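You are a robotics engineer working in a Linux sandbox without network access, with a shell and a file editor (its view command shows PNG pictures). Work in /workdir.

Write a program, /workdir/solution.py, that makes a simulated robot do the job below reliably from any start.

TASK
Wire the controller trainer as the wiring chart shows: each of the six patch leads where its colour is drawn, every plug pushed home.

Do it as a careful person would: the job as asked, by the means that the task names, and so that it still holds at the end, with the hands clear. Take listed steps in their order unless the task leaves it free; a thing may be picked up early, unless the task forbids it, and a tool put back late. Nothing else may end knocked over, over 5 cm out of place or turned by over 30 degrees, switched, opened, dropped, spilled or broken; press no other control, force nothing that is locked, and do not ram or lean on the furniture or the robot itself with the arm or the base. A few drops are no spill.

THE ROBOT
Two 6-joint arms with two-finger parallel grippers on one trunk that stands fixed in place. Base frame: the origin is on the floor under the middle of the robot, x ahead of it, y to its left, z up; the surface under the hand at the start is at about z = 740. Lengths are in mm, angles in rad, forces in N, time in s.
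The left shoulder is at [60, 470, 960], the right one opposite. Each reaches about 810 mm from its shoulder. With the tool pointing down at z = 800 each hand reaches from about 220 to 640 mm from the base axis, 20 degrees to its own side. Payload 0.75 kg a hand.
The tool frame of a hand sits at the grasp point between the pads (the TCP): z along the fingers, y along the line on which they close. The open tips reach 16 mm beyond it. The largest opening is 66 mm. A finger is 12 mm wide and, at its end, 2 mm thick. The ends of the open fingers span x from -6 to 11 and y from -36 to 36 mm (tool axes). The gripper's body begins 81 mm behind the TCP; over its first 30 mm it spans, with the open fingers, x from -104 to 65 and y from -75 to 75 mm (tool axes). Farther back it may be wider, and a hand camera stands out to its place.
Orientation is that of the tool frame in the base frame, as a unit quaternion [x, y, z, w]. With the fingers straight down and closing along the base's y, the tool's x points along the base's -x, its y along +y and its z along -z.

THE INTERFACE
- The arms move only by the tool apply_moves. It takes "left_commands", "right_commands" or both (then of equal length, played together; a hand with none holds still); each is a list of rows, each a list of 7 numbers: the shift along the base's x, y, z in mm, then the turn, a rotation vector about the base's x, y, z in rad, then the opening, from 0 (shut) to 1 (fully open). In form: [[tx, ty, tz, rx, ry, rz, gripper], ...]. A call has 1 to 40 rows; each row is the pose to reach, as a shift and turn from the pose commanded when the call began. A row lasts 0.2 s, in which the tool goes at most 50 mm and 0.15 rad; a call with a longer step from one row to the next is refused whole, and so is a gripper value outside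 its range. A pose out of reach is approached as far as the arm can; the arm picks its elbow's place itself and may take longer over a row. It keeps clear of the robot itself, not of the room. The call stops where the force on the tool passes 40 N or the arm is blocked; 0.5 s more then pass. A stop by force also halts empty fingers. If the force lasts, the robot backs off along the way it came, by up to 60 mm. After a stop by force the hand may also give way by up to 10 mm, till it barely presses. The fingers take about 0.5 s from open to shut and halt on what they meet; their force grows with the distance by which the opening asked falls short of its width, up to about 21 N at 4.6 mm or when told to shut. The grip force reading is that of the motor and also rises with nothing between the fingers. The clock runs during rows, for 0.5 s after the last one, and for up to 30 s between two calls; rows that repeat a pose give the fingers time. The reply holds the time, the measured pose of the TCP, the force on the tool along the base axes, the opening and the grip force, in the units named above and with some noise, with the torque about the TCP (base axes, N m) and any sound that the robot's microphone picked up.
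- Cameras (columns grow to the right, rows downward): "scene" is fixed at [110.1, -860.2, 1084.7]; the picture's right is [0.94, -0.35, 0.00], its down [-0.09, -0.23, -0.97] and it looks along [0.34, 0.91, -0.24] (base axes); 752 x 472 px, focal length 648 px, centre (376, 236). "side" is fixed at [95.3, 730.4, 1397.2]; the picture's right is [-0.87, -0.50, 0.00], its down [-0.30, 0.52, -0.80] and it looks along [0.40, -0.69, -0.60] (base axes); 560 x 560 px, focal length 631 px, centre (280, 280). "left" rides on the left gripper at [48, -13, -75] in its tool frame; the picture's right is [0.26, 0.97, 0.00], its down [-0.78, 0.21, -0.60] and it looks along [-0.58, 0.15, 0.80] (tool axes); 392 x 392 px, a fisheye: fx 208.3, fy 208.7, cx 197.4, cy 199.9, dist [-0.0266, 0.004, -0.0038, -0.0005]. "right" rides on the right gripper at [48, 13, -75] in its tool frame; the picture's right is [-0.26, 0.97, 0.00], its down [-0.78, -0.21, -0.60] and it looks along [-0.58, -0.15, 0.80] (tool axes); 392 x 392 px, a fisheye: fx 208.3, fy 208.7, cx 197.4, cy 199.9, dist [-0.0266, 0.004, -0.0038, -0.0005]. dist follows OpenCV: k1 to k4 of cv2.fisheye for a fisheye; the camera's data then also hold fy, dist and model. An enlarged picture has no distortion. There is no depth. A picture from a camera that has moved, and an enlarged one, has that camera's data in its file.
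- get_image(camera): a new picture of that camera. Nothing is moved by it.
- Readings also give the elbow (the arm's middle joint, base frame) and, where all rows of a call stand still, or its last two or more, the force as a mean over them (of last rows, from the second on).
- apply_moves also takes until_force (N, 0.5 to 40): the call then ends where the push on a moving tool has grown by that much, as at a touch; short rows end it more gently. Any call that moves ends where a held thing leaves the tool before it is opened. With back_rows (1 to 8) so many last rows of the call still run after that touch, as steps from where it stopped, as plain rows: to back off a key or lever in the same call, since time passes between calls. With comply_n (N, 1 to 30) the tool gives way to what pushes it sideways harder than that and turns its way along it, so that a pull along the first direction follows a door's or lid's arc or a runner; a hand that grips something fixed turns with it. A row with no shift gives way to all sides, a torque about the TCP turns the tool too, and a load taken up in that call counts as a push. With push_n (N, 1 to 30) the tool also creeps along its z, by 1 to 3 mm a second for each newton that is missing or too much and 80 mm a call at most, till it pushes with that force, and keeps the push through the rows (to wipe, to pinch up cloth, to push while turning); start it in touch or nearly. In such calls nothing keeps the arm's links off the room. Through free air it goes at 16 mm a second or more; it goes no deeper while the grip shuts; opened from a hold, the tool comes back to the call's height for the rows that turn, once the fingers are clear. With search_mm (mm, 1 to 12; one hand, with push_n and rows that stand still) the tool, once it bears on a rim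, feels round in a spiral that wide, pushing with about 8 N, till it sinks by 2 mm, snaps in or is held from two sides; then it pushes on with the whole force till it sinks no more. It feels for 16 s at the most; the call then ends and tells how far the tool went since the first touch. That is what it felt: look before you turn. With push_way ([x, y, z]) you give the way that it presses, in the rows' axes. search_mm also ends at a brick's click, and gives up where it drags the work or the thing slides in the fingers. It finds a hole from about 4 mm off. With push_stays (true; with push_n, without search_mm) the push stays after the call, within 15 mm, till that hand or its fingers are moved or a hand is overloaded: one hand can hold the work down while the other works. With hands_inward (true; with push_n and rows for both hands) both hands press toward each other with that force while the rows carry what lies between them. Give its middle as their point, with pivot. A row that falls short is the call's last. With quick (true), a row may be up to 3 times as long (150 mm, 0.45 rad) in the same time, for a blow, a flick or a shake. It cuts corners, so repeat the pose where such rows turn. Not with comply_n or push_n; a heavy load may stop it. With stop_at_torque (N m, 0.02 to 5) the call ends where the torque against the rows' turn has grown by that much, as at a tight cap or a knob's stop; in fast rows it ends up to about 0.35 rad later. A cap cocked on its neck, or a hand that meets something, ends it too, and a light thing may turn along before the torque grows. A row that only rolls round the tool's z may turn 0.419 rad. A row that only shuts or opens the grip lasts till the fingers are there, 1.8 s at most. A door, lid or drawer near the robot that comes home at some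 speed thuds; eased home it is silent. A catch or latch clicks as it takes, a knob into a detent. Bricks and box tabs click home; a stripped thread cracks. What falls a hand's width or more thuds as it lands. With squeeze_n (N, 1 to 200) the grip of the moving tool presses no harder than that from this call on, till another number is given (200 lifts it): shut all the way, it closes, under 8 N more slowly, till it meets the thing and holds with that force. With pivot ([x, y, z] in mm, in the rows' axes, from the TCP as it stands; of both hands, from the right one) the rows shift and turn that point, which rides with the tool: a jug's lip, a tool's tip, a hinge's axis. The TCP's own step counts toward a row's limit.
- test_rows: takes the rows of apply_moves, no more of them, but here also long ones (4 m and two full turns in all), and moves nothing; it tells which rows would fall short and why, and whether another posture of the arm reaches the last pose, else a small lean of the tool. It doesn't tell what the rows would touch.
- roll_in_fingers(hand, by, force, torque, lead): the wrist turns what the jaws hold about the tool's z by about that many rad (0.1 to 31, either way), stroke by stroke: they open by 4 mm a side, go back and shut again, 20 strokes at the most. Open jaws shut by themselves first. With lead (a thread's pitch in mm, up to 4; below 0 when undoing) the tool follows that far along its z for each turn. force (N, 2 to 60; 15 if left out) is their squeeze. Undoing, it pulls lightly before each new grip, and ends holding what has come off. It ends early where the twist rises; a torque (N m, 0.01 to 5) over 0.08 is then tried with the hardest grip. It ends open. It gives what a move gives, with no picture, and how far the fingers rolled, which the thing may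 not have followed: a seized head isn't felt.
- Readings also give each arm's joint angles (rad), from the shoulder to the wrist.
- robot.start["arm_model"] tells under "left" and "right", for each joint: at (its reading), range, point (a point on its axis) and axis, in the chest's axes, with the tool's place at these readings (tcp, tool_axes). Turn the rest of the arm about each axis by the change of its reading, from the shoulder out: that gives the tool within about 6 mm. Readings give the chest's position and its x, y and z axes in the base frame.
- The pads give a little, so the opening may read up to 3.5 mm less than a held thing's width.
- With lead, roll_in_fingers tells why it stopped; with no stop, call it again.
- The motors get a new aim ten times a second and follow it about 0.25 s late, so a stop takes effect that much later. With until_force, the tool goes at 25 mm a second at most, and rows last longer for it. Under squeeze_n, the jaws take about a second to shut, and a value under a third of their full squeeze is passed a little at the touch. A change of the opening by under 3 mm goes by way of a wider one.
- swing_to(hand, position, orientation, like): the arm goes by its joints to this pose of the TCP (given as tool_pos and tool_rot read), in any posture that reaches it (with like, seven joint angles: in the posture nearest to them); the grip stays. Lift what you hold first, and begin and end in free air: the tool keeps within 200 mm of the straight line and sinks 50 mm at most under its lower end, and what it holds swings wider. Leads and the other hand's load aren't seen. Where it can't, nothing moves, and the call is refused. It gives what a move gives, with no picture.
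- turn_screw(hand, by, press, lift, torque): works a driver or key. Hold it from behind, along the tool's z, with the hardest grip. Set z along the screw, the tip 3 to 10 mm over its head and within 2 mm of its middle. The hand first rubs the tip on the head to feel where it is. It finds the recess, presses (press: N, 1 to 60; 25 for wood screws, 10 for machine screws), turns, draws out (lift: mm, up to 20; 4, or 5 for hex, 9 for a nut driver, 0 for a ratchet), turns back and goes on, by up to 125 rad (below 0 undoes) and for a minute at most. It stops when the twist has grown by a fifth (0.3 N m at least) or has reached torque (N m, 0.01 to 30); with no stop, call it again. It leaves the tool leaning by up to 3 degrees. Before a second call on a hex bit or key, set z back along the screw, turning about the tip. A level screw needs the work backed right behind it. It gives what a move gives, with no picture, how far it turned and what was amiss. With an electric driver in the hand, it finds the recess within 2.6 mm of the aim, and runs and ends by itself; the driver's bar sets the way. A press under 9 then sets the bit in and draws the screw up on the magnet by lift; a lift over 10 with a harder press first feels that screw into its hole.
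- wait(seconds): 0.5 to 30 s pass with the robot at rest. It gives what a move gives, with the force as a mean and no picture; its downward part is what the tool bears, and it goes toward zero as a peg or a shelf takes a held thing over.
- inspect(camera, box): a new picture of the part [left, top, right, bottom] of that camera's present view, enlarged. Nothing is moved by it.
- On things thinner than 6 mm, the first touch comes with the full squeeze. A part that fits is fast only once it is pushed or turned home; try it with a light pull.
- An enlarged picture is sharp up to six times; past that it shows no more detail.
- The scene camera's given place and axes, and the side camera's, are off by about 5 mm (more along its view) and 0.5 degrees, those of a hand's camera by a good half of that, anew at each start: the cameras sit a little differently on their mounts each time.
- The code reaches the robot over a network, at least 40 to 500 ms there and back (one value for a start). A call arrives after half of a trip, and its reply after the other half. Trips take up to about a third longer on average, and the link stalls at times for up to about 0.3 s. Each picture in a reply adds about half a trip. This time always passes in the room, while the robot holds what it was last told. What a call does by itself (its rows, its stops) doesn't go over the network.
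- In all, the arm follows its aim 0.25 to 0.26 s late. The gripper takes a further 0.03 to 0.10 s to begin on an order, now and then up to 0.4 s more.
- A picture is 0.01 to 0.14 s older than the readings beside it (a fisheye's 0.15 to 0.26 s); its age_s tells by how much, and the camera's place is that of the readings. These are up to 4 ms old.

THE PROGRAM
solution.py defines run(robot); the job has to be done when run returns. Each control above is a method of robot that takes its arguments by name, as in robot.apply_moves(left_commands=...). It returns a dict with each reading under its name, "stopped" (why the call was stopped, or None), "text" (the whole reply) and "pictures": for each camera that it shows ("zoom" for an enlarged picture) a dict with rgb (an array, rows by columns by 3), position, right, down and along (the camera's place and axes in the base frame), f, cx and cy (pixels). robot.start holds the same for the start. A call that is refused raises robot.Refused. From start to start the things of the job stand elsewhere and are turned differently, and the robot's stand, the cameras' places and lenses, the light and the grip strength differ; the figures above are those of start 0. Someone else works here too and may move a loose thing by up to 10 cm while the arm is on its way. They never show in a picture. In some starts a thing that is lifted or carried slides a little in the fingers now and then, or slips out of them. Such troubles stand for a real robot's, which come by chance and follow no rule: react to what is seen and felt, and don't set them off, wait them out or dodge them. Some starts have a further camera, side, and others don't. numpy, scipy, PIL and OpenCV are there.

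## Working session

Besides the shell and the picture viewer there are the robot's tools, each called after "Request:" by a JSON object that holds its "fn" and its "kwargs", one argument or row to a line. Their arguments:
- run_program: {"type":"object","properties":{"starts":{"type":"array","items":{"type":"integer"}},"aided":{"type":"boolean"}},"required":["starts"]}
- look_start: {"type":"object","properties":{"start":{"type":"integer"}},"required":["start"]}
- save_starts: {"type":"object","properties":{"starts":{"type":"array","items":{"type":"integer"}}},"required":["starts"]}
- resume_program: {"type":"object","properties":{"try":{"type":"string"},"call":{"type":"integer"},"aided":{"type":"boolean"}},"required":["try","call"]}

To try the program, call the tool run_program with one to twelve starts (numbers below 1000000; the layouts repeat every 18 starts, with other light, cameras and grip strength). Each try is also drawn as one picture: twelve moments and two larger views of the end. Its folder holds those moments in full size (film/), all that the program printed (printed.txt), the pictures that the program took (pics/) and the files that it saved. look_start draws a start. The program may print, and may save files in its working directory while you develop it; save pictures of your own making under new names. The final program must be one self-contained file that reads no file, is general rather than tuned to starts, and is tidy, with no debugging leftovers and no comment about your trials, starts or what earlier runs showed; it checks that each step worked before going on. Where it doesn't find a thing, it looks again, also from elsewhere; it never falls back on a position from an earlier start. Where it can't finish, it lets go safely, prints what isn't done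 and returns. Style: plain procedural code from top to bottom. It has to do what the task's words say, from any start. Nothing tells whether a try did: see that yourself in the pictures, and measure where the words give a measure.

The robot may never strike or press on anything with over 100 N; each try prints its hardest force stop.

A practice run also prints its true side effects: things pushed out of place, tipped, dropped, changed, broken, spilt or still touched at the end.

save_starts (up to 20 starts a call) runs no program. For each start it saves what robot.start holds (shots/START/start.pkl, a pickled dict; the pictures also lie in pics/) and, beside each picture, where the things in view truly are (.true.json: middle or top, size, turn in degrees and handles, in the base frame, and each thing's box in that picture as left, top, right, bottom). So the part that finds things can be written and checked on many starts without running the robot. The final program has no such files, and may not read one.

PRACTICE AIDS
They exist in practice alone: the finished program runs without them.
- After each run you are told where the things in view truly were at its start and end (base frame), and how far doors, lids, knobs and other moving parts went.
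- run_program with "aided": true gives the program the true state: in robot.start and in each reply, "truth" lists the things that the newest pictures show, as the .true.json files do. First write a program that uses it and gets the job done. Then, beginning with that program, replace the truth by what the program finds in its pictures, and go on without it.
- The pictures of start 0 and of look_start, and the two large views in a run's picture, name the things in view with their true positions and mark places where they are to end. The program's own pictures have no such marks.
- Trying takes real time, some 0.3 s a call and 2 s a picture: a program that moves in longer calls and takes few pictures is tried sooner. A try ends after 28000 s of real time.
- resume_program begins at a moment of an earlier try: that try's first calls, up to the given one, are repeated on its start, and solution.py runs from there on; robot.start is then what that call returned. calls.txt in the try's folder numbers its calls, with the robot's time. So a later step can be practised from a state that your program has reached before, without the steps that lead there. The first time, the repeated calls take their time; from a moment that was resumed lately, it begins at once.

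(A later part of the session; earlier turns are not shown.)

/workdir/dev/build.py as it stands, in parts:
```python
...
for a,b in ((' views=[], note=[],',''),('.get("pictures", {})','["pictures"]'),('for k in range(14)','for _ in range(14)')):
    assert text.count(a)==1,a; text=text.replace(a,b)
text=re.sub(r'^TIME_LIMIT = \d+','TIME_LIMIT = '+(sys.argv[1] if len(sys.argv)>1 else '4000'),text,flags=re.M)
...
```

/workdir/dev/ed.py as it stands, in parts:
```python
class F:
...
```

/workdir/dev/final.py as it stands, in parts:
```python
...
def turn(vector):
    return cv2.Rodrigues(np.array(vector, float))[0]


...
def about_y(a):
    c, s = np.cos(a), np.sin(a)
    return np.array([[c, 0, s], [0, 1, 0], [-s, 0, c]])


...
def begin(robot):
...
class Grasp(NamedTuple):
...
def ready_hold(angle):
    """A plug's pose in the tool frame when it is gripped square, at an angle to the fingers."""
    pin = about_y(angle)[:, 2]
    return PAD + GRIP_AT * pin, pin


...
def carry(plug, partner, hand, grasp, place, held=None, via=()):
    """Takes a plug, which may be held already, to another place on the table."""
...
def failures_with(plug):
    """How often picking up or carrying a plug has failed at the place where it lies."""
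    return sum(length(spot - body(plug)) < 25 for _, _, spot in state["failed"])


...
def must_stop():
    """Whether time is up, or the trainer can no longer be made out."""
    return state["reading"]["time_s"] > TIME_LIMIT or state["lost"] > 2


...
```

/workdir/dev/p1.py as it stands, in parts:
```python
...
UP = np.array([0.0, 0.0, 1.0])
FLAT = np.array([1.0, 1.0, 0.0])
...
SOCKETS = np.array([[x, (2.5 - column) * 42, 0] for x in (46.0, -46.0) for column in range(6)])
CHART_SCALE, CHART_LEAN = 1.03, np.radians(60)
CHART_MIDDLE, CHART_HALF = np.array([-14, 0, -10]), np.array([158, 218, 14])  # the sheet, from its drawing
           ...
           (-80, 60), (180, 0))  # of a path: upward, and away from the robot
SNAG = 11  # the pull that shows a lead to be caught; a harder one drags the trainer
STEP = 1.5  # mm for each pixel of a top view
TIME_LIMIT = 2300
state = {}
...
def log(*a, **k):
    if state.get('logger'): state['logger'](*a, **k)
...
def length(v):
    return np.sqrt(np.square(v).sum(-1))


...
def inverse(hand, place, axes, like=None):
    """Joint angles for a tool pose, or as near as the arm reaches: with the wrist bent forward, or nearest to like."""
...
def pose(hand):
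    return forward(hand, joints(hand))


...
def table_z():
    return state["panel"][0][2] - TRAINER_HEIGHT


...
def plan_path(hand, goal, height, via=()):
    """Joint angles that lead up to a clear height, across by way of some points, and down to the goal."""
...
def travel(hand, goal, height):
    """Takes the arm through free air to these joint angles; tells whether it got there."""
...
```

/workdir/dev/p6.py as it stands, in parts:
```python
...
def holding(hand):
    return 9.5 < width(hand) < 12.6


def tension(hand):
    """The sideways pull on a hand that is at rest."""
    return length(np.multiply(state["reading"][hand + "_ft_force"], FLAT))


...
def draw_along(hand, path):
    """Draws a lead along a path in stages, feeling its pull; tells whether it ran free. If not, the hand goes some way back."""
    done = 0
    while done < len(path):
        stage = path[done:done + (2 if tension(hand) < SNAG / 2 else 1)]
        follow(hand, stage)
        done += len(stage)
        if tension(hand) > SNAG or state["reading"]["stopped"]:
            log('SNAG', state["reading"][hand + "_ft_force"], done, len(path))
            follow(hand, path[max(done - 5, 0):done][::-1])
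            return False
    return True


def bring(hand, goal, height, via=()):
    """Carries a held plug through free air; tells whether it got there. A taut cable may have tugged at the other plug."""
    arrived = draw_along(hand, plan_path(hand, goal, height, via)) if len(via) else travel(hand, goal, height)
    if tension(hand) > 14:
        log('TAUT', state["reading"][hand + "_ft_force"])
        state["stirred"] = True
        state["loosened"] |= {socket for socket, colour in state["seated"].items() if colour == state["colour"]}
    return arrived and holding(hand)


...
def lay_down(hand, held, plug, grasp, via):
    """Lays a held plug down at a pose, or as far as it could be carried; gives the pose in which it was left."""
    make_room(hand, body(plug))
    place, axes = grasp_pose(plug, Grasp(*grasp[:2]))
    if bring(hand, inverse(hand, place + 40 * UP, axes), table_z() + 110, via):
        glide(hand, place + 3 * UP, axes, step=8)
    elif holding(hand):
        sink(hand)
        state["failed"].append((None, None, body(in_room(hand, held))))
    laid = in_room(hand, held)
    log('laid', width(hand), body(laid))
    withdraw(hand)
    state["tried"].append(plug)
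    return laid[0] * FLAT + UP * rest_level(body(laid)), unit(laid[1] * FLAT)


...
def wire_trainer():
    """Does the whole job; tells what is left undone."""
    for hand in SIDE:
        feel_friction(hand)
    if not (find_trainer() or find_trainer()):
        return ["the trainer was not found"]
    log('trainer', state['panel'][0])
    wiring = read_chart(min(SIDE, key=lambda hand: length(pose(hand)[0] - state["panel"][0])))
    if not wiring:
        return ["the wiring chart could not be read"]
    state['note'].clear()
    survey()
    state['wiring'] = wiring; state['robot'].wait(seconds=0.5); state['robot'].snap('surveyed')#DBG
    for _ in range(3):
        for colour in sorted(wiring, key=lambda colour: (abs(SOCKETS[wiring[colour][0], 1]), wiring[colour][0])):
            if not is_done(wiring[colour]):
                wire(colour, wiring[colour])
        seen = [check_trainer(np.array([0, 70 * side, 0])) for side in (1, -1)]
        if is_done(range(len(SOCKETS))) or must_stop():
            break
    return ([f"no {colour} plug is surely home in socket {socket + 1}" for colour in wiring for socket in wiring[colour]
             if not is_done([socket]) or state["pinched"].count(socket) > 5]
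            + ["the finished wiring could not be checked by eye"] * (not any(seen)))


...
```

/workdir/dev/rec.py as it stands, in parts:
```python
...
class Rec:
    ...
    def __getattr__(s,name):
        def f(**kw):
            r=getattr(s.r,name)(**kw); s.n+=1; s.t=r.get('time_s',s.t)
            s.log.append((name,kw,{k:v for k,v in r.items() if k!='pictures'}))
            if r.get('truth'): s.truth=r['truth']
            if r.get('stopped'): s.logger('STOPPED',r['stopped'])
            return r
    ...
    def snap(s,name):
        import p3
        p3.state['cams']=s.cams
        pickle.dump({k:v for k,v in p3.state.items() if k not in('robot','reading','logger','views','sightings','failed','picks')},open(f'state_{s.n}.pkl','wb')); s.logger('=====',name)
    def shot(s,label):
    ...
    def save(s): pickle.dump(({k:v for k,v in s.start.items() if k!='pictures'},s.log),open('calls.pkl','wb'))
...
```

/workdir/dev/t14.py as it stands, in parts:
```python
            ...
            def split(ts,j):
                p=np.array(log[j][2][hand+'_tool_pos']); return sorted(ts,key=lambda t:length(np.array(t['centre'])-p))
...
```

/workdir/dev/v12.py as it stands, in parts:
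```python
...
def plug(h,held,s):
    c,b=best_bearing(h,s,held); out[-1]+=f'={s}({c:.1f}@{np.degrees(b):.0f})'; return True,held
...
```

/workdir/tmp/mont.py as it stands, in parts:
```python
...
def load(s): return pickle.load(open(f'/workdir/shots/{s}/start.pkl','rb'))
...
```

View /workdir/tmp/a.png

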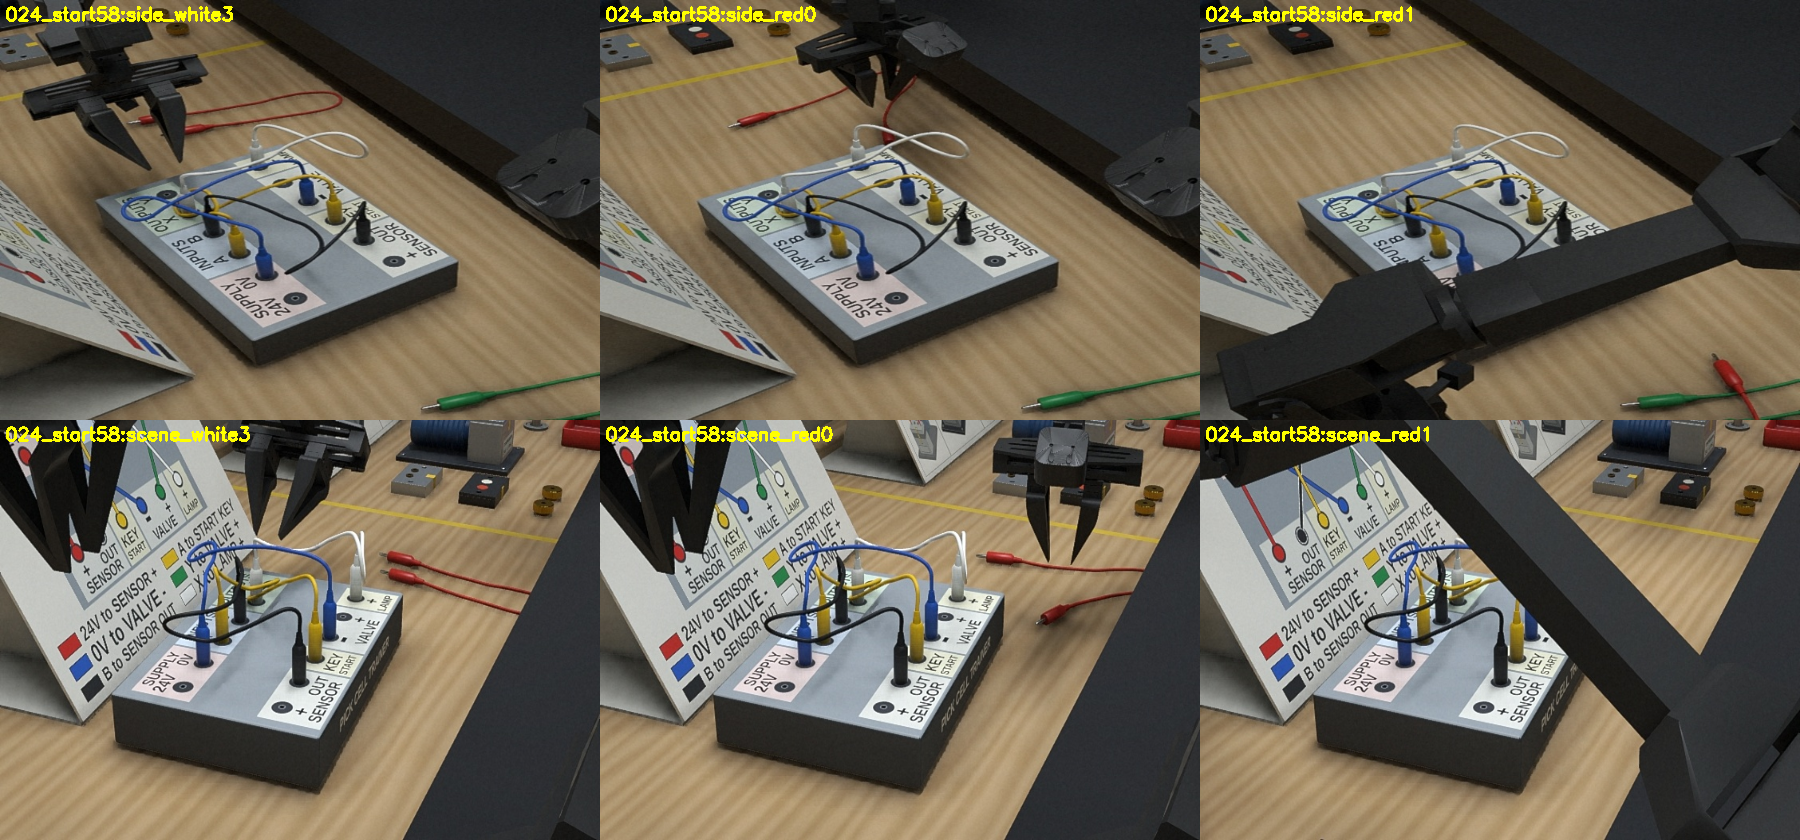

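```bash
cd /workdir/dev; cat > g3.py <<'E'
import pickle,glob,numpy as np
np.set_printoptions(precision=1,suppress=True,linewidth=200)
V=[]
for f in sorted(glob.glob('/workdir/runs/02[34]_*/calls.pkl')):
    try: st,log=pickle.load(open(f,'rb'))
    except Exception: continue
    for n,(name,kw,rep) in enumerate(log,1):
        if name=='apply_moves':
            h='left' if 'left_commands' in kw else 'right'
            if len(kw[h+'_commands'])>5 and len(kw[h+'_commands'])<40 and rep[h+'_tool_pos'][2]>835 and not rep['stopped']:
                V.append((f.split('/')[3],n,kw[h+'_commands'][-1][6]==0,*rep[h+'_ft_force'],*rep[h+'_tool_pos']))
A=np.array([v[2:] for v in V],float); F=np.linalg.norm(A[:,1:4],axis=1)
for held in (0,1):
    m=A[:,0]==held; print(held,m.sum(),np.percentile(F[m],[50,90,99,99.5,99.9]),'z',np.percentile(A[m,3],[.1,1,50,99,99.9]))
for v,f in zip(V,F):
    if f>9: print(v[:3],np.array(v[3:6]),np.array(v[6:]))
E
python g3.py; grep -c TAUT ../runs/02[34]_*/log.txt | grep -v ":0"; cat p4.py | sed -n 25,56p
```

```text
    spots = [np.s_[int(x) + 87:int(x) + 94, int(y) + 127:int(y) + 134] for x, y, _ in SOCKETS]
    return {socket: np.median(image[spot], axis=(0, 1)) for socket, spot in enumerate(spots) if mask[spot].all()}


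def pair_dots(dots):
    """The two sockets of each colour, or None if the dots' colours are not clear."""
    shares = np.array([share_of(colour, np.array([dots[socket] for socket in sorted(dots)])) for colour in COLOURS])
    ends, sockets = linear_sum_assignment(np.repeat(shares, 2, axis=0), maximize=True)
    state['note'].append(shares[ends // 2, sockets].round(2))
    if shares[ends // 2, sockets].min() < 0.35:
        return None
    return dict(zip(COLOURS, np.sort(sockets.reshape(-1, 2)).tolist()))


def read_chart(hand):
    """Finds the chart and reads which sockets each colour joins; None if it can't be read."""
    target, dots = state["panel"][0] * FLAT + [260, 0, table_z() + 130], {}
    for attempt in range(8):
        park(OTHER[hand])
        options = view_poses(hand, target, 330, (0.9, 1.05, 1.2))
        if options and travel(hand, options[attempt // 2 * 3 % len(options)], table_z() + 200):
            view = look(hand, around(target, 250))
            found = locate_chart(view)
            if found:
                target, axes = found
                state["chart"] = target + axes @ CHART_MIDDLE, axes, CHART_HALF
                dots.update(read_dots(view, target, axes))
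                wiring = len(dots) == len(SOCKETS) and pair_dots(dots)
                if wiring:
                    return wiring
        hand = OTHER[hand]
    return NoneTraceback (most recent call last):
  File "/workdir/dev/g3.py", line 12, in <module>
    A=np.array([v[2:] for v in V],float); F=np.linalg.norm(A[:,1:4],axis=1)
                                                           ~^^^^^^^
IndexError: too many indices for array: array is 1-dimensional, but 2 were indexed
```

```bash
cd /workdir/runs; ls 024_start58 | tr '\n' ' '; echo; ls */calls.pkl | cut -c1-3 | uniq -c; python - <<'E'
import pickle,glob
for f in sorted(glob.glob('/workdir/runs/02[34]_*/calls.pkl'))[:2]:
    try: st,log=pickle.load(open(f,'rb')); print(f,len(log))
    except Exception as e: print(f,repr(e))
E
```

```text
calls.txt dbg film.png log.txt printed.txt solution.py state_116.pkl state_137.pkl state_177.pkl state_220.pkl state_241.pkl state_261.pkl state_301.pkl state_343.pkl state_366.pkl state_387.pkl state_427.pkl state_451.pkl state_675.pkl state_717.pkl state_72.pkl state_730.pkl state_755.pkl state_778.pkl state_822.pkl state_868.pkl state_891.pkl state_916.pkl state_958.pkl state_997.pkl 
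      1 011
     12 012
      4 013
      1 014
      1 018
      1 020
      1 021
      1 022
     12 025
```

```bash
cd /workdir/dev; python - <<'E'
from ed import F
f=F('p1.py')
f.rep('SNAG = 11 ','SNAG = 10 ')
f.rep('CHART_SCALE, CHART_LEAN =','''# The columns are wired from the middle outward, the left ones first: loops on the right overhang the way to the left.
COLUMN_ORDER = 2, 3, 1, 0, 4, 5
CHART_SCALE, CHART_LEAN =''')
f.save()
f=F('p6.py')
f.rep('''    """The sideways pull on a hand that is at rest."""
    return length(np.multiply(state["reading"][hand + "_ft_force"], FLAT))''','''    """The pull on a hand that is at rest."""
    return length(state["reading"][hand + "_ft_force"])''')
f.rep('''        if tension(hand) > SNAG or state["reading"]["stopped"]:
            log('SNAG', state["reading"][hand + "_ft_force"], done, len(path))
''','''        state['note'].append(round(float(tension(hand)), 1))#DBG
        if tension(hand) > SNAG or state["reading"]["stopped"] or "pop" in state["heard"]:
            log('SNAG', state["reading"][hand + "_ft_force"], pose(hand)[0], done, len(path), state["heard"]); state['robot'].shot('snag')
            state["stirred"] = True
''')
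f.rep('''def bring(hand, goal, height, via=()):
    """Carries a held plug through free air; tells whether it got there. A taut cable may have tugged at the other plug."""
    arrived = draw_along(hand, plan_path(hand, goal, height, via)) if len(via) else travel(hand, goal, height)
''','''def bring(hand, goal, height):
    """Carries a held plug through free air; tells whether it got there. A taut cable may have tugged at the other plug."""
    arrived = travel(hand, goal, height)
''')
f.rep('''    if bring(hand, inverse(hand, place + 40 * UP, axes), table_z() + 110, via):
''','''    if draw_along(hand, plan_path(hand, inverse(hand, place + 40 * UP, axes), table_z() + 110, via)) and holding(hand):
''')
f.rep('key=lambda colour: (abs(SOCKETS[wiring[colour][0], 1]), wiring[colour][0])','key=lambda colour: COLUMN_ORDER.index(wiring[colour][0] % 6)')
f.save()
f=F('build_logged.py')
f.rep("""text=re.sub(r'^TIME_LIMIT = \\d+','TIME_LIMIT = 3200'""","""text=text.replace("""+'''"""state['robot'].snap(f'{colour} {k} {len(state["seated"])}')#DBG""","""state['robot'].snap(f'{colour} {k} {len(state["seated"])}'); k < 3 and colour in ('white', 'red', 'green') and len(state['seated']) in (6, 10) and state['robot'].shot(f'{colour}{k}')""")'''+"""
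text=re.sub(r'^TIME_LIMIT = \\d+','TIME_LIMIT = 2900'""")
f.save()
f=F('rec.py')
f.rep("s.log.append((name,kw,{k:v for k,v in r.items() if k!='pictures'}))","s.log.append((name,kw,{k:v for k,v in r.items() if k not in('pictures','truth','text')}))")
f.save()
E
python build.py 2900; python undefined.py final; python smoke.py | tail -12 | cut -c1-150; python build_logged.py; python undefined.py logged; grep -n "shot(" logged.py | cut -c1-260; sed -n '/^class Rec/,$p' logged.py | head -12 | cut -c1-200
```

```text
1853 lines
unused: ['functools', 'NamedTuple', 'run']
unused: ['functools', 'NamedTuple', 'pickle', 'os', 'run']
1433:            log('SNAG', state["reading"][hand + "_ft_force"], pose(hand)[0], done, len(path), state["heard"]); state['robot'].shot('snag')
1850:        state['robot'].snap(f'{colour} {k} {len(state["seated"])}'); k < 3 and colour in ('white', 'red', 'green') and len(state['seated']) in (6, 10) and state['robot'].shot(f'{colour}{k}')
1925:    def shot(s,label):
1938:    try: run_job(robot); robot.shot('end')
class Rec:
    def __init__(s,robot): s.r=robot; s.start=robot.start; s.Refused=robot.Refused; s.log=[]; s.truth=robot.start.get('truth'); s.n=0; s.k=0; s.t=0; s.cams={c:dict({k:x for k,x in v.items() if k!='rgb
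    def __getattr__(s,name):
        def f(**kw):
            r=getattr(s.r,name)(**kw); s.n+=1; s.t=r.get('time_s',s.t)
            s.log.append((name,kw,{k:v for k,v in r.items() if k not in('pictures','truth','text')}))
            if r.get('truth'): s.truth=r['truth']
            if r.get('stopped'): s.logger('STOPPED',r['stopped'])
            return r
        return f
    def logger(s,*a,view=None,plug=None,panel=None):
        tag=''
python3.13: can't open file '/workdir/dev/smoke.py': [Errno 2] No such file or directory
```

```bash
cd /workdir/dev; cat > smoke.py <<'E'
import pickle,sys,os,importlib,numpy as np
F=importlib.import_module(sys.argv[1]); os.chdir('/workdir/tmp')
from scipy.spatial.transform import Rotation
S=pickle.load(open('/workdir/runs/024_start58/state_755.pkl','rb'))
class R:
    Refused=ValueError
    def __init__(s,snag):
        s.n=0; s.snag=snag; s.r={'time_s':0,'stopped':None,'left_gripper_width':10.9,'left_ft_force':[0,0,0]}
        s.put(np.array([275.,-60,805]),F.about_y(np.pi),None); s.start=dict(s.r,pictures={})
    def put(s,p,a,like):
        q=F.inverse('left',p,a,like); s.r=dict(s.r,**{'left_tool_pos':p.tolist(),'left_tool_rot':Rotation.from_matrix(a).as_quat().tolist(),'left_joint angles':np.insert(q,2,0).tolist()})
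    def shot(s,l): print('shot')
    def apply_moves(s,left_commands=None,**k):
        row=np.array(left_commands[-1]); r=s.r; s.n+=1
        p=np.array(r['left_tool_pos'])+row[:3]
        s.put(p,F.turn(row[3:6])@Rotation.from_quat(r['left_tool_rot']).as_matrix(),np.delete(r['left_joint angles'],2))
        s.r.update({'left_gripper_width':max(10.9,row[6]*66),'left_ft_force':[0,0,-max(0,(p[1]-60)/10)*s.snag]})
        print(s.n,p.round(),np.round(s.r['left_ft_force'][2]),end=' | '); return s.r
for snag,via in ((0,[[246.0, 66.0, 846.0], [233.0, 256.0, 846.0], [410.0, 597.0, 961.0]]),(1,[[246.0, 66.0, 846.0], [233.0, 256.0, 846.0], [410.0, 597.0, 961.0]]),(0,())):
    r=R(snag); F.begin(r); F.state.update(S,failed=[],lost=0); F.state['gap']['left']=0; F.state['colour']='red'; F.make_room=lambda *a:None
    pin=np.array([1.,0,0]); plug=np.array([522.,346.,746.6])+30*pin,pin
    F.carry(plug,plug,'left',F.Grasp(np.pi/2,np.pi),plug,F.ready_hold(np.pi/2),via)
    print('\n',F.state['failed'],F.state['stirred'],F.failures_with(F.state['loose']['red'][0]),F.must_stop())
w=S['wiring']; print(sorted(w,key=lambda colour: F.COLUMN_ORDER.index(w[colour][0] % 6)))
E
python smoke.py final | cut -c1-700; python smoke.py logged | cut -c1-100; grep -n "COLUMN_ORDER" logged.py; cp logged.py ../solution.py; mkdir -p bak31; cp p?.py final.py logged.py bak31/
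```

```text
1 [275. -60. 836.] 0 | 2 [266. -34. 851.] 0 | 3 [248.  17. 849.] 0 | 4 [229.  69. 847.] -0.0 | 5 [225. 123. 847.] -0.0 | 6 [221. 178. 847.] -0.0 | 7 [217. 232. 847.] -0.0 | 8 [227. 284. 855.] -0.0 | 9 [251. 333. 871.] -0.0 | 10 [276. 381. 887.] -0.0 | 11 [300. 430. 904.] -0.0 | 12 [325. 478. 920.] -0.0 | 13 [350. 527. 936.] -0.0 | 14 [374. 575. 953.] -0.0 | 15 [399. 577. 951.] -0.0 | 16 [422. 532. 931.] -0.0 | 17 [446. 487. 911.] -0.0 | 18 [469. 441. 891.] -0.0 | 19 [493. 396. 871.] -0.0 | 20 [516. 350. 851.] -0.0 | 21 [516. 350. 815.] -0.0 | 22 [516. 350. 797.] -0.0 | 23 [516. 350. 760.] -0.0 | 24 [516. 350. 760.] -0.0 | 25 [516. 350. 812.] -0.0 | 
 [] True 0 False
1 [275. -60. 836.] 0 | 2 [266. -34. 851.] 0 | 3 [248.  17. 849.] 0 | 4 [229.  69. 847.] -1.0 | 5 [225. 123. 847.] -6.0 | 6 [223. 151. 847.] -9.0 | 7 [221. 178. 847.] -12.0 | 8 [229.  69. 847.] -1.0 | 9 [229.  69. 773.] -1.0 | 10 [229.  69. 773.] -1.0 | 11 [234.  59. 823.] 0 | 
 [(None, None, array([220.19738346,  71.26233807, 762.15654595]))] True 1 False
1 [275. -60. 844.] 0 | 2 [275. -60. 883.] 0 | 3 [275. -60. 922.] 0 | 4 [264. -32. 900.] 0 | 5 [283.  -2. 905.] 0 | 6 [302.  27. 910.] 0 | 7 [322.  57. 914.] 0 | 8 [341.  86. 919.] -0.0 | 9 [361. 116. 924.] -0.0 | 10 [380. 145. 928.] -0.0 | 11 [400. 175. 933.] -0.0 | 12 [419. 204. 938.] -0.0 | 13 [438. 233. 942.] -0.0 | 14 [458. 263. 947.] -0.0 | 15 [477. 292. 952.] -0.0 | 16 [497. 321. 956.] -0.0 | 17 [516. 351. 961.] -0.0 | 18 [516. 351. 925.] -0.0 | 19 [516. 351. 888.] -0.0 | 20 [516. 350. 852.] -0.0 | 21 [516. 350. 816.] -0.0 | 22 [516. 350. 797.] -0.0 | 23 [516. 350. 760.] -0.0 | 24 [516. 350. 760.] -0.0 | 25 [516. 350. 812.] -0.0 | 
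 [] False 0 False
['yellow', 'black', 'blue', 'red', 'white', 'green']
1 [275. -60. 836.] 0 | 2 [266. -34. 851.] 0 | 3 [248.  17. 849.] 0 | 4 [229.  69. 847.] -0.0 | 5 [22
 [] True 0 False
1 [275. -60. 836.] 0 | 2 [266. -34. 851.] 0 | 3 [248.  17. 849.] 0 | 4 [229.  69. 847.] -1.0 | 5 [22
8 [229.  69. 847.] -1.0 | 9 [229.  69. 773.] -1.0 | 10 [229.  69. 773.] -1.0 | 11 [234.  59. 823.] 0
 [(None, None, array([220.2,  71.3, 762.2]))] True 1 False
1 [275. -60. 844.] 0 | 2 [275. -60. 883.] 0 | 3 [275. -60. 922.] 0 | 4 [264. -32. 900.] 0 | 5 [283. 
 [] False 0 False
['yellow', 'black', 'blue', 'red', 'white', 'green']
34:COLUMN_ORDER = 2, 3, 1, 0, 4, 5
1868:        for colour in sorted(wiring, key=lambda colour: COLUMN_ORDER.index(wiring[colour][0] % 6)):
```

Request:
{"fn": "run_program", "kwargs": {
  "starts": [120,121,122,123,124,125,126,127,128,129,130,131]
}}

```text
start 120: the program ran to its end; ended at 2662 s after 1369 calls; force stops 0; side effects: none; picture: runs/031_start120/film.png
truly, at the start (base frame, mm): red patch lead middle [436.0, -433.0, 742.0]; red plug middle [537.0, -408.0, 746.0], turned -89.0 degrees; red plug middle [562.0, -451.0, 746.0], turned -89.0 degrees; blue patch lead middle [418.0, 176.0, 742.0]; blue plug middle [512.0, 218.0, 746.0], turned -79.0 degrees; blue plug middle [544.0, 181.0, 746.0], turned -79.0 degrees; black patch lead middle [357.0, -384.0, 742.0]; black plug middle [448.0, -334.0, 746.0], turned -74.0 degrees; black plug middle [483.0, -369.0, 746.0], turned -74.0 degrees; yellow patch lead middle [334.0, -8.0, 743.0]; yellow plug middle [408.0, 65.0, 746.0], turned -59.0 degrees; yellow plug middle [451.0, 40.0, 746.0], turned -61.0 degrees; green patch lead middle [442.0, 36.0, 742.0];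 green plug middle [531.0, 88.0, 746.0], turned -73.0 degrees; green plug middle [567.0, 54.0, 746.0], turned -73.0 degrees; white patch lead middle [455.0, -573.0, 742.0]
truly, at the end (base frame, mm): red patch lead middle [420.0, -9.0, 829.0]; red plug middle [399.0, -9.0, 805.0], turned 170.0 degrees; red plug middle [490.0, 2.0, 805.0], turned -62.0 degrees; blue patch lead middle [423.0, -57.0, 837.0]; blue plug middle [495.0, -39.0, 805.0], turned 33.0 degrees; blue plug middle [414.0, -134.0, 805.0], turned 174.0 degrees; black patch lead middle [492.0, -54.0, 844.0]; black plug middle [404.0, -51.0, 805.0], turned 127.0 degrees; black plug middle [505.0, -123.0, 805.0], turned -168.0 degrees; yellow patch lead middle [468.0, -25.0, 827.0]; yellow plug middle [500.0, -81.0, 805.0], turned 80.0 degrees; yellow plug middle [409.0, -92.0, 805.0], turned 117.0 degrees; green patch lead middle [470.0, -221.0, 817.0]; green plug middle [419.0, -176.0, 805.0], turned -44.0 degrees; green plug middle [515.0, -206.0, 805.0], turned -170.0 degrees; white patch lead middle [421.0, -162.0, 833.0]
All six leads are plugged in as the chart shows.
12 2661 159

start 121: the program ran to its end; ended at 1993 s after 1099 calls; force stops 1, the hardest at 41 N; side effects: none; picture: runs/031_start121/film.png
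truly, at the start (base frame, mm): red patch lead middle [338.0, -246.0, 742.0]; red plug middle [440.0, -233.0, 746.0], turned -95.0 degrees; red plug middle [460.0, -278.0, 746.0], turned -95.0 degrees; blue patch lead middle [320.0, 406.0, 742.0]; blue plug middle [423.0, 400.0, 746.0], turned -106.0 degrees; blue plug middle [434.0, 352.0, 746.0], turned -106.0 degrees; black patch lead middle [410.0, -198.0, 742.0]; black plug middle [502.0, -162.0, 746.0], turned -71.0 degrees; black plug middle [538.0, -195.0, 746.0], turned -71.0 degrees; yellow patch lead middle [460.0, 198.0, 742.0]; yellow plug middle [555.0, 237.0, 746.0], turned -78.0 degrees; yellow plug middle [588.0, 196.0, 746.0], turned -89.0 degrees; green patch lead middle [518.0, 270.0, 742.0]; green plug middle [614.0, 308.0, 746.0], turned -80.0 degrees; green plug middle [644.0, 269.0, 746.0], turned -81.0 degrees; white patch lead middle [408.0, -349.0, 742.0]
truly, at the end (base frame, mm): red patch lead middle [493.0, 172.0, 843.0]; red plug middle [428.0, 122.0, 805.0], turned 169.0 degrees; red plug middle [520.0, 133.0, 805.0], turned -2.0 degrees; blue patch lead middle [495.0, 24.0, 830.0]; blue plug middle [525.0, 91.0, 805.0], turned 9.0 degrees; blue plug middle [443.0, -3.0, 805.0], turned -75.0 degrees; black patch lead middle [434.0, 24.0, 838.0]; black plug middle [433.0, 80.0, 804.0], turned 119.0 degrees; black plug middle [534.0, 8.0, 805.0], turned 161.0 degrees; yellow patch lead middle [501.0, -8.0, 825.0]; yellow plug middle [530.0, 50.0, 805.0], turned 81.0 degrees; yellow plug middle [438.0, 39.0, 805.0], turned -86.0 degrees; green patch lead middle [531.0, -95.0, 826.0]; green plug middle [544.0, -75.0, 805.0], turned 163.0 degrees; green plug middle [448.0, -45.0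, 805.0], turned -8.0 degrees; white patch lead middle [454.0, -19.0, 838.0]
All six leads are plugged in as the chart shows.
12 1992 106

start 122: the program ran to its end; ended at 1970 s after 907 calls; force stops 0; side effects: none; picture: runs/031_start122/film.png
truly, at the start (base frame, mm): red patch lead middle [491.0, -371.0, 744.0]; red plug middle [565.0, -301.0, 746.0], turned -61.0 degrees; red plug middle [607.0, -327.0, 746.0], turned -61.0 degrees; blue patch lead middle [278.0, 325.0, 742.0]; blue plug middle [378.0, 352.0, 746.0], turned -88.0 degrees; blue plug middle [404.0, 310.0, 746.0], turned -88.0 degrees; black patch lead middle [364.0, -353.0, 742.0]; black plug middle [457.0, -308.0, 746.0], turned -77.0 degrees; black plug middle [491.0, -344.0, 746.0], turned -77.0 degrees; yellow patch lead middle [415.0, 82.0, 742.0]; yellow plug middle [509.0, 125.0, 746.0], turned -78.0 degrees; yellow plug middle [541.0, 88.0, 746.0], turned -78.0 degrees; green patch lead middle [454.0, 166.0, 742.0]; green plug middle [526.0, 241.0, 746.0], turned -57.0 degrees; green plug middle [570.0, 218.0, 746.0], turned -57.0 degrees; white patch lead middle [267.0, -480.0, 742.0]
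truly, at the end (base frame, mm): red patch lead middle [472.0, 16.0, 820.0]; red plug middle [394.0, 14.0, 805.0], turned 115.0 degrees; red plug middle [486.0, 15.0, 805.0], turned 97.0 degrees; blue patch lead middle [477.0, -94.0, 877.0]; blue plug middle [487.0, -27.0, 805.0], turned 14.0 degrees; blue plug middle [396.0, -112.0, 805.0], turned 14.0 degrees; black patch lead middle [442.0, -117.0, 819.0]; black plug middle [395.0, -28.0, 805.0], turned 146.0 degrees; black plug middle [488.0, -110.0, 805.0], turned -171.0 degrees; yellow patch lead middle [441.0, -118.0, 823.0]; yellow plug middle [488.0, -69.0, 805.0], turned 18.0 degrees; yellow plug middle [396.0, -70.0, 805.0], turned -70.0 degrees; green patch lead middle [486.0, -136.0, 847.0]; green plug middle [490.0, -195.0, 805.0], turned -160.0 degrees; green plug middle [397.0, -154.0, 805.0], turned 2.0 degrees; white patch lead middle [400.0, -137.0, 830.0]
All six leads are plugged in as the chart shows.
12 1969 103

start 123: the program ran to its end; ended at 2194 s after 1139 calls; force stops 0; side effects: none; picture: runs/031_start123/film.png
truly, at the start (base frame, mm): red patch lead middle [362.0, -274.0, 742.0]; red plug middle [462.0, -248.0, 746.0], turned -89.0 degrees; red plug middle [487.0, -291.0, 746.0], turned -89.0 degrees; blue patch lead middle [487.0, 447.0, 742.0]; blue plug middle [589.0, 424.0, 746.0], turned -115.0 degrees; blue plug middle [592.0, 375.0, 746.0], turned -115.0 degrees; black patch lead middle [381.0, -150.0, 742.0]; black plug middle [484.0, -160.0, 746.0], turned -109.0 degrees; black plug middle [493.0, -209.0, 746.0], turned -109.0 degrees; yellow patch lead middle [461.0, 196.0, 742.0]; yellow plug middle [565.0, 201.0, 746.0], turned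 -100.0 degrees; yellow plug middle [581.0, 154.0, 746.0], turned -100.0 degrees; green patch lead middle [293.0, 219.0, 742.0]; green plug middle [360.0, 297.0, 746.0], turned -54.0 degrees; green plug middle [405.0, 276.0, 746.0], turned -54.0 degrees; white patch lead middle [393.0, -401.0, 742.0]
truly, at the end (base frame, mm): red patch lead middle [466.0, 140.0, 813.0]; red plug middle [473.0, 121.0, 808.0], turned -7.0 degrees; red plug middle [382.0, 133.0, 805.0], turned -70.0 degrees; blue patch lead middle [403.0, 48.0, 829.0]; blue plug middle [468.0, 80.0, 805.0], turned -9.0 degrees; blue plug middle [366.0, 8.0, 805.0], turned -40.0 degrees; black patch lead middle [438.0, 84.0, 822.0]; black plug middle [377.0, 91.0, 805.0], turned -153.0 degrees; black plug middle [457.0, -4.0, 805.0], turned 171.0 degrees; yellow patch lead middle [415.0, -9.0, 824.0]; yellow plug middle [463.0, 38.0, 805.0], turned 5.0 degrees; yellow plug middle [371.0, 50.0, 805.0], turned -74.0 degrees; green patch lead middle [449.0, -39.0, 853.0]; green plug middle [360.0, -33.0, 805.0], turned 131.0 degrees; green plug middle [446.0, -87.0, 805.0], turned 61.0 degrees; white patch lead middle [369.0, -13.0, 827.0]
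Not done: no red plug is surely home in socket 1
12 2194 114

start 124: the program ran to its end; ended at 2729 s after 1546 calls; force stops 1, the hardest at 45 N; side effects: none; picture: runs/031_start124/film.png
truly, at the start (base frame, mm): red patch lead middle [495.0, -239.0, 742.0]; red plug middle [582.0, -185.0, 746.0], turned -71.0 degrees; red plug middle [619.0, -217.0, 746.0], turned -71.0 degrees; blue patch lead middle [511.0, 306.0, 747.0]; blue plug middle [574.0, 386.0, 746.0], turned -54.0 degrees; blue plug middle [619.0, 366.0, 746.0], turned -54.0 degrees; black patch lead middle [382.0, -132.0, 742.0]; black plug middle [487.0, -134.0, 746.0], turned -106.0 degrees; black plug middle [498.0, -182.0, 746.0], turned -106.0 degrees; yellow patch lead middle [345.0, 194.0, 742.0]; yellow plug middle [438.0, 240.0, 746.0], turned -76.0 degrees; yellow plug middle [471.0, 204.0, 746.0], turned -76.0 degrees; green patch lead middle [402.0, 338.0, 742.0]; green plug middle [505.0, 333.0, 746.0], turned -106.0 degrees; green plug middle [516.0, 285.0, 746.0], turned -106.0 degrees; white patch lead middle [448.0, -416.0, 742.0]
truly, at the end (base frame, mm): red patch lead middle [424.0, 98.0, 841.0]; red plug middle [455.0, 144.0, 805.0], turned 149.0 degrees; red plug middle [363.0, 150.0, 805.0], turned -27.0 degrees; blue patch lead middle [423.0, 82.0, 852.0]; blue plug middle [355.0, 24.0, 805.0], turned -79.0 degrees; blue plug middle [452.0, 102.0, 805.0], turned 69.0 degrees; black patch lead middle [368.0, 28.0, 839.0]; black plug middle [361.0, 108.0, 805.0], turned -142.0 degrees; black plug middle [447.0, 18.0, 805.0], turned 177.0 degrees; yellow patch lead middle [422.0, 14.0, 824.0]; yellow plug middle [450.0, 60.0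, 805.0], turned 95.0 degrees; yellow plug middle [358.0, 66.0, 805.0], turned -29.0 degrees; green patch lead middle [444.0, -67.0, 837.0]; green plug middle [441.0, -66.0, 807.0], turned -163.0 degrees; green plug middle [353.0, -18.0, 804.0], turned 46.0 degrees; white patch lead middle [420.0, -57.0, 815.0]
All six leads are plugged in as the chart shows.
12 2728 156

start 125: the program ran to its end; ended at 2444 s after 1367 calls; force stops 0; side effects: none; picture: runs/031_start125/film.png
truly, at the start (base frame, mm): red patch lead middle [434.0, -285.0, 742.0]; red plug middle [533.0, -253.0, 746.0], turned -85.0 degrees; red plug middle [561.0, -293.0, 746.0], turned -85.0 degrees; blue patch lead middle [284.0, 381.0, 742.0]; blue plug middle [386.0, 400.0, 746.0], turned -92.0 degrees; blue plug middle [408.0, 357.0, 746.0], turned -92.0 degrees; black patch lead middle [313.0, -248.0, 742.0]; black plug middle [393.0, -183.0, 746.0], turned -63.0 degrees; black plug middle [434.0, -210.0, 746.0], turned -63.0 degrees; yellow patch lead middle [288.0, 228.0, 742.0]; yellow plug middle [389.0, 250.0, 746.0], turned -90.0 degrees; yellow plug middle [413.0, 207.0, 746.0], turned -91.0 degrees; green patch lead middle [436.0, 210.0, 742.0]; green plug middle [511.0, 280.0, 746.0], turned -60.0 degrees; green plug middle [554.0, 255.0, 746.0], turned -60.0 degrees; white patch lead middle [389.0, -360.0, 742.0]
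truly, at the end (base frame, mm): red patch lead middle [443.0, 122.0, 827.0]; red plug middle [414.0, 128.0, 805.0], turned 26.0 degrees; red plug middle [505.0, 136.0, 805.0], turned -1.0 degrees; blue patch lead middle [511.0, 14.0, 845.0]; blue plug middle [509.0, 94.0, 805.0], turned 4.0 degrees; blue plug middle [425.0, 2.0, 805.0], turned -36.0 degrees; black patch lead middle [468.0, 23.0, 829.0]; black plug middle [517.0, 11.0, 805.0], turned -109.0 degrees; black plug middle [417.0, 86.0, 805.0], turned 37.0 degrees; yellow patch lead middle [503.0, 10.0, 817.0]; yellow plug middle [513.0, 53.0, 805.0], turned 10.0 degrees; yellow plug middle [421.0, 44.0, 805.0], turned -35.0 degrees; green patch lead middle [483.0, -68.0, 824.0]; green plug middle [429.0, -40.0, 805.0], turned 141.0 degrees; green plug middle [524.0, -73.0, 804.0], turned 176.0 degrees; white patch lead middle [436.0, -15.0, 827.0]
All six leads are plugged in as the chart shows.
12 2444 126

start 126: the program ran to its end; ended at 2130 s after 1029 calls; force stops 0; side effects: none; picture: runs/031_start126/film.png
truly, at the start (base frame, mm): red patch lead middle [368.0, -323.0, 742.0]; red plug middle [447.0, -251.0, 746.0], turned -59.0 degrees; red plug middle [483.0, -278.0, 746.0], turned -62.0 degrees; blue patch lead middle [468.0, 337.0, 742.0]; blue plug middle [566.0, 371.0, 746.0], turned -84.0 degrees; blue plug middle [595.0, 330.0, 746.0], turned -84.0 degrees; black patch lead middle [422.0, -152.0, 742.0]; black plug middle [524.0, -172.0, 746.0], turned -116.0 degrees; black plug middle [527.0, -221.0, 746.0], turned -116.0 degrees; yellow patch lead middle [334.0, 186.0, 742.0]; yellow plug middle [427.0, 232.0, 746.0], turned -76.0 degrees; yellow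 plug middle [460.0, 196.0, 746.0], turned -76.0 degrees; green patch lead middle [411.0, 262.0, 742.0]; green plug middle [510.0, 279.0, 746.0], turned -86.0 degrees; green plug middle [537.0, 237.0, 746.0], turned -86.0 degrees; white patch lead middle [400.0, -366.0, 757.0]
truly, at the end (base frame, mm): red patch lead middle [482.0, 148.0, 809.0]; red plug middle [407.0, 114.0, 805.0], turned 126.0 degrees; red plug middle [498.0, 123.0, 805.0], turned -171.0 degrees; blue patch lead middle [460.0, 43.0, 825.0]; blue plug middle [502.0, 81.0, 805.0], turned 9.0 degrees; blue plug middle [418.0, -11.0, 805.0], turned -81.0 degrees; black patch lead middle [428.0, 1.0, 836.0]; black plug middle [410.0, 72.0, 805.0], turned 118.0 degrees; black plug middle [509.0, -3.0, 805.0], turned 163.0 degrees; yellow patch lead middle [439.0, -22.0, 820.0]; yellow plug middle [414.0, 31.0, 805.0], turned 32.0 degrees; yellow plug middle [506.0, 39.0, 805.0], turned 80.0 degrees; green patch lead middle [480.0, -53.0, 846.0]; green plug middle [421.0, -53.0, 805.0], turned -109.0 degrees; green plug middle [517.0, -87.0, 805.0], turned -139.0 degrees; white patch lead middle [438.0, -84.0, 821.0]
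All six leads are plugged in as the chart shows.
12 2129 129

start 127: the program ran to its end; ended at 1606 s after 877 calls; force stops 0; side effects: none; picture: runs/031_start127/film.png
truly, at the start (base frame, mm): red patch lead middle [302.0, -269.0, 743.0]; red plug middle [400.0, -234.0, 746.0], turned -82.0 degrees; red plug middle [428.0, -273.0, 746.0], turned -85.0 degrees; blue patch lead middle [437.0, 350.0, 742.0]; blue plug middle [526.0, 373.0, 746.0], turned -67.0 degrees; blue plug middle [565.0, 343.0, 746.0], turned -67.0 degrees; black patch lead middle [379.0, -157.0, 742.0]; black plug middle [482.0, -168.0, 746.0], turned -109.0 degrees; black plug middle [491.0, -216.0, 746.0], turned -109.0 degrees; yellow patch lead middle [271.0, 228.0, 742.0]; yellow plug middle [375.0, 236.0, 746.0], turned -98.0 degrees; yellow plug middle [392.0, 190.0, 746.0], turned -98.0 degrees; green patch lead middle [308.0, 327.0, 742.0]; green plug middle [411.0, 332.0, 746.0], turned -100.0 degrees; green plug middle [427.0, 286.0, 746.0], turned -100.0 degrees; white patch lead middle [352.0, -321.0, 743.0]
truly, at the end (base frame, mm): red patch lead middle [398.0, 111.0, 826.0]; red plug middle [363.0, 124.0, 805.0], turned 25.0 degrees; red plug middle [455.0, 124.0, 805.0], turned -19.0 degrees; blue patch lead middle [421.0, 20.0, 826.0]; blue plug middle [456.0, 82.0, 805.0], turned -6.0 degrees; blue plug middle [364.0, -2.0, 805.0], turned -42.0 degrees; black patch lead middle [373.0, 19.0, 836.0]; black plug middle [364.0, 82.0, 805.0], turned -141.0 degrees; black plug middle [456.0, -2.0, 805.0], turned 174.0 degrees; yellow patch lead middle [417.0, -16.0, 837.0]; yellow plug middle [456.0, 40.0, 805.0], turned -6.0 degrees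; yellow plug middle [364.0, 40.0, 805.0], turned -35.0 degrees; green patch lead middle [426.0, -9.0, 860.0]; green plug middle [365.0, -45.0, 805.0], turned 137.0 degrees; green plug middle [457.0, -86.0, 805.0], turned -165.0 degrees; white patch lead middle [363.0, -31.0, 839.0]
All six leads are plugged in as the chart shows.
12 1606 105

start 128: the program ran to its end; ended at 1862 s after 945 calls; force stops 0; side effects: none; picture: runs/031_start128/film.png
truly, at the start (base frame, mm): red patch lead middle [294.0, -388.0, 742.0]; red plug middle [363.0, -311.0, 746.0], turned -54.0 degrees; red plug middle [408.0, -332.0, 746.0], turned -54.0 degrees; blue patch lead middle [490.0, 286.0, 742.0]; blue plug middle [565.0, 286.0, 746.0], turned -58.0 degrees; blue plug middle [608.0, 261.0, 746.0], turned -58.0 degrees; black patch lead middle [415.0, -220.0, 742.0]; black plug middle [518.0, -214.0, 746.0], turned -99.0 degrees; black plug middle [535.0, -260.0, 746.0], turned -99.0 degrees; yellow patch lead middle [296.0, 166.0, 742.0]; yellow plug middle [392.0, 204.0, 746.0], turned -81.0 degrees; yellow plug middle [423.0, 165.0, 746.0], turned -81.0 degrees; green patch lead middle [389.0, 233.0, 742.0]; green plug middle [485.0, 268.0, 746.0], turned -80.0 degrees; green plug middle [517.0, 230.0, 746.0], turned -80.0 degrees; white patch lead middle [386.0, -370.0, 747.0]
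truly, at the end (base frame, mm): red patch lead middle [494.0, 82.0, 835.0]; red plug middle [518.0, 86.0, 805.0], turned 3.0 degrees; red plug middle [426.0, 84.0, 805.0], turned -79.0 degrees; blue patch lead middle [454.0, -20.0, 841.0]; blue plug middle [519.0, 44.0, 805.0], turned 12.0 degrees; blue plug middle [429.0, -42.0, 805.0], turned -167.0 degrees; black patch lead middle [497.0, 41.0, 835.0]; black plug middle [427.0, 42.0, 805.0], turned 75.0 degrees; black plug middle [521.0, -40.0, 805.0], turned 161.0 degrees; yellow patch lead middle [487.0, -49.0, 823.0]; yellow plug middle [520.0, 2.0, 805.0], turned 27.0 degrees; yellow plug middle [428.0, 0.0, 805.0], turned 50.0 degrees; green patch lead middle [498.0, -100.0, 840.0]; green plug middle [524.0, -124.0, 804.0], turned 176.0 degrees; green plug middle [430.0, -84.0, 805.0], turned 49.0 degrees; white patch lead middle [442.0, -75.0, 848.0]
All six leads are plugged in as the chart shows.
12 1861 118

start 129: the program ran to its end; ended at 1857 s after 1069 calls; force stops 0; side effects: none; picture: runs/031_start129/film.png
truly, at the start (base frame, mm): red patch lead middle [470.0, -288.0, 744.0]; red plug middle [558.0, -238.0, 746.0], turned -74.0 degrees; red plug middle [596.0, -267.0, 746.0], turned -76.0 degrees; blue patch lead middle [297.0, 343.0, 742.0]; blue plug middle [386.0, 395.0, 746.0], turned -72.0 degrees; blue plug middle [422.0, 362.0, 746.0], turned -72.0 degrees; black patch lead middle [302.0, -178.0, 742.0]; black plug middle [399.0, -143.0, 746.0], turned -83.0 degrees; black plug middle [428.0, -183.0, 746.0], turned -83.0 degrees; yellow patch lead middle [318.0, 214.0, 742.0]; yellow plug middle [415.0, 250.0, 746.0], turned -82.0 degrees; yellow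 plug middle [444.0, 210.0, 746.0], turned -83.0 degrees; green patch lead middle [416.0, 283.0, 742.0]; green plug middle [510.0, 326.0, 746.0], turned -78.0 degrees; green plug middle [543.0, 288.0, 746.0], turned -78.0 degrees; white patch lead middle [503.0, -335.0, 742.0]
truly, at the end (base frame, mm): red patch lead middle [458.0, 137.0, 829.0]; red plug middle [420.0, 141.0, 805.0], turned 25.0 degrees; red plug middle [512.0, 138.0, 805.0], turned -3.0 degrees; blue patch lead middle [503.0, 26.0, 853.0]; blue plug middle [510.0, 96.0, 805.0], turned -7.0 degrees; blue plug middle [416.0, 15.0, 805.0], turned 85.0 degrees; black patch lead middle [448.0, 25.0, 825.0]; black plug middle [418.0, 98.0, 805.0], turned 104.0 degrees; black plug middle [508.0, 12.0, 805.0], turned 171.0 degrees; yellow patch lead middle [449.0, -5.0, 827.0]; yellow plug middle [417.0, 57.0, 805.0], turned 27.0 degrees; yellow plug middle [509.0, 54.0, 805.0], turned 12.0 degrees; green patch lead middle [510.0, -20.0, 853.0]; green plug middle [505.0, -72.0, 805.0], turned -178.0 degrees; green plug middle [415.0, -28.0, 805.0], turned 49.0 degrees; white patch lead middle [429.0, -14.0, 822.0]
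All six leads are plugged in as the chart shows.
12 1857 98

start 130: the program ran to its end; ended at 2066 s after 970 calls; force stops 0; side effects: none; picture: runs/031_start130/film.png
truly, at the start (base frame, mm): red patch lead middle [256.0, -202.0, 742.0]; red plug middle [359.0, -193.0, 746.0], turned -98.0 degrees; red plug middle [377.0, -239.0, 746.0], turned -98.0 degrees; blue patch lead middle [428.0, 387.0, 742.0]; blue plug middle [528.0, 365.0, 746.0], turned -112.0 degrees; blue plug middle [534.0, 316.0, 746.0], turned -112.0 degrees; black patch lead middle [264.0, -129.0, 742.0]; black plug middle [366.0, -110.0, 746.0], turned -92.0 degrees; black plug middle [388.0, -154.0, 746.0], turned -92.0 degrees; yellow patch lead middle [337.0, 273.0, 742.0]; yellow plug middle [436.0, 301.0, 746.0], turned -87.0 degrees; yellow plug middle [463.0, 259.0, 746.0], turned -87.0 degrees; green patch lead middle [265.0, 384.0, 742.0]; green plug middle [368.0, 383.0, 746.0], turned -103.0 degrees; green plug middle [382.0, 336.0, 746.0], turned -103.0 degrees; white patch lead middle [286.0, -358.0, 742.0]
truly, at the end (base frame, mm): red patch lead middle [375.0, 167.0, 827.0]; red plug middle [339.0, 181.0, 805.0], turned 27.0 degrees; red plug middle [431.0, 187.0, 805.0], turned -35.0 degrees; blue patch lead middle [439.0, 71.0, 853.0]; blue plug middle [434.0, 145.0, 805.0], turned -40.0 degrees; blue plug middle [348.0, 55.0, 805.0], turned 15.0 degrees; black patch lead middle [359.0, 65.0, 847.0]; black plug middle [342.0, 138.0, 805.0], turned 110.0 degrees; black plug middle [440.0, 61.0, 805.0], turned 173.0 degrees; yellow patch lead middle [416.0, 56.0, 821.0]; yellow plug middle [437.0, 103.0, 805.0], turned 117.0 degrees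; yellow plug middle [345.0, 97.0, 805.0], turned -12.0 degrees; green patch lead middle [425.0, 5.0, 839.0]; green plug middle [446.0, -22.0, 805.0], turned -175.0 degrees; green plug middle [351.0, 13.0, 805.0], turned 92.0 degrees; white patch lead middle [353.0, 27.0, 823.0]
All six leads are plugged in as the chart shows.
12 2065 94

start 131: the program ran to its end; ended at 2243 s after 1140 calls; force stops 0; side effects: none; picture: runs/031_start131/film.png
truly, at the start (base frame, mm): red patch lead middle [389.0, -412.0, 742.0]; red plug middle [489.0, -384.0, 746.0], turned -87.0 degrees; red plug middle [515.0, -426.0, 746.0], turned -87.0 degrees; blue patch lead middle [445.0, 175.0, 742.0]; blue plug middle [521.0, 245.0, 746.0], turned -60.0 degrees; blue plug middle [564.0, 220.0, 746.0], turned -60.0 degrees; black patch lead middle [449.0, -356.0, 742.0]; black plug middle [547.0, -324.0, 746.0], turned -84.0 degrees; black plug middle [576.0, -364.0, 746.0], turned -84.0 degrees; yellow patch lead middle [353.0, 28.0, 743.0]; yellow plug middle [437.0, 90.0, 746.0], turned -66.0 degrees; yellow plug middle [476.0, 60.0, 746.0], turned -67.0 degrees; green patch lead middle [392.0, 67.0, 742.0]; green plug middle [456.0, 140.0, 746.0], turned -58.0 degrees; green plug middle [511.0, 124.0, 746.0], turned -56.0 degrees; white patch lead middle [454.0, -598.0, 742.0]
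truly, at the end (base frame, mm): red patch lead middle [496.0, -12.0, 830.0]; red plug middle [457.0, -1.0, 805.0], turned 49.0 degrees; red plug middle [544.0, -31.0, 805.0], turned 23.0 degrees; blue patch lead middle [458.0, -56.0, 835.0]; blue plug middle [530.0, -70.0, 805.0], turned 17.0 degrees; blue plug middle [416.0, -120.0, 805.0], turned 118.0 degrees; black patch lead middle [485.0, -74.0, 894.0]; black plug middle [443.0, -41.0, 805.0], turned -178.0 degrees; black plug middle [503.0, -150.0, 805.0], turned -180.0 degrees; yellow patch lead middle [516.0, -51.0, 832.0]; yellow plug middle [517.0, -110.0, 805.0], turned 69.0 degrees; yellow plug middle [430.0, -80.0, 805.0], turned 48.0 degrees; green patch lead middle [479.0, -149.0, 849.0]; green plug middle [403.0, -160.0, 805.0], turned -154.0 degrees; green plug middle [476.0, -229.0, 805.0], turned -64.0 degrees; white patch lead middle [410.0, -144.0, 827.0]
All six leads are plugged in as the chart shows.
12 2242 138
```

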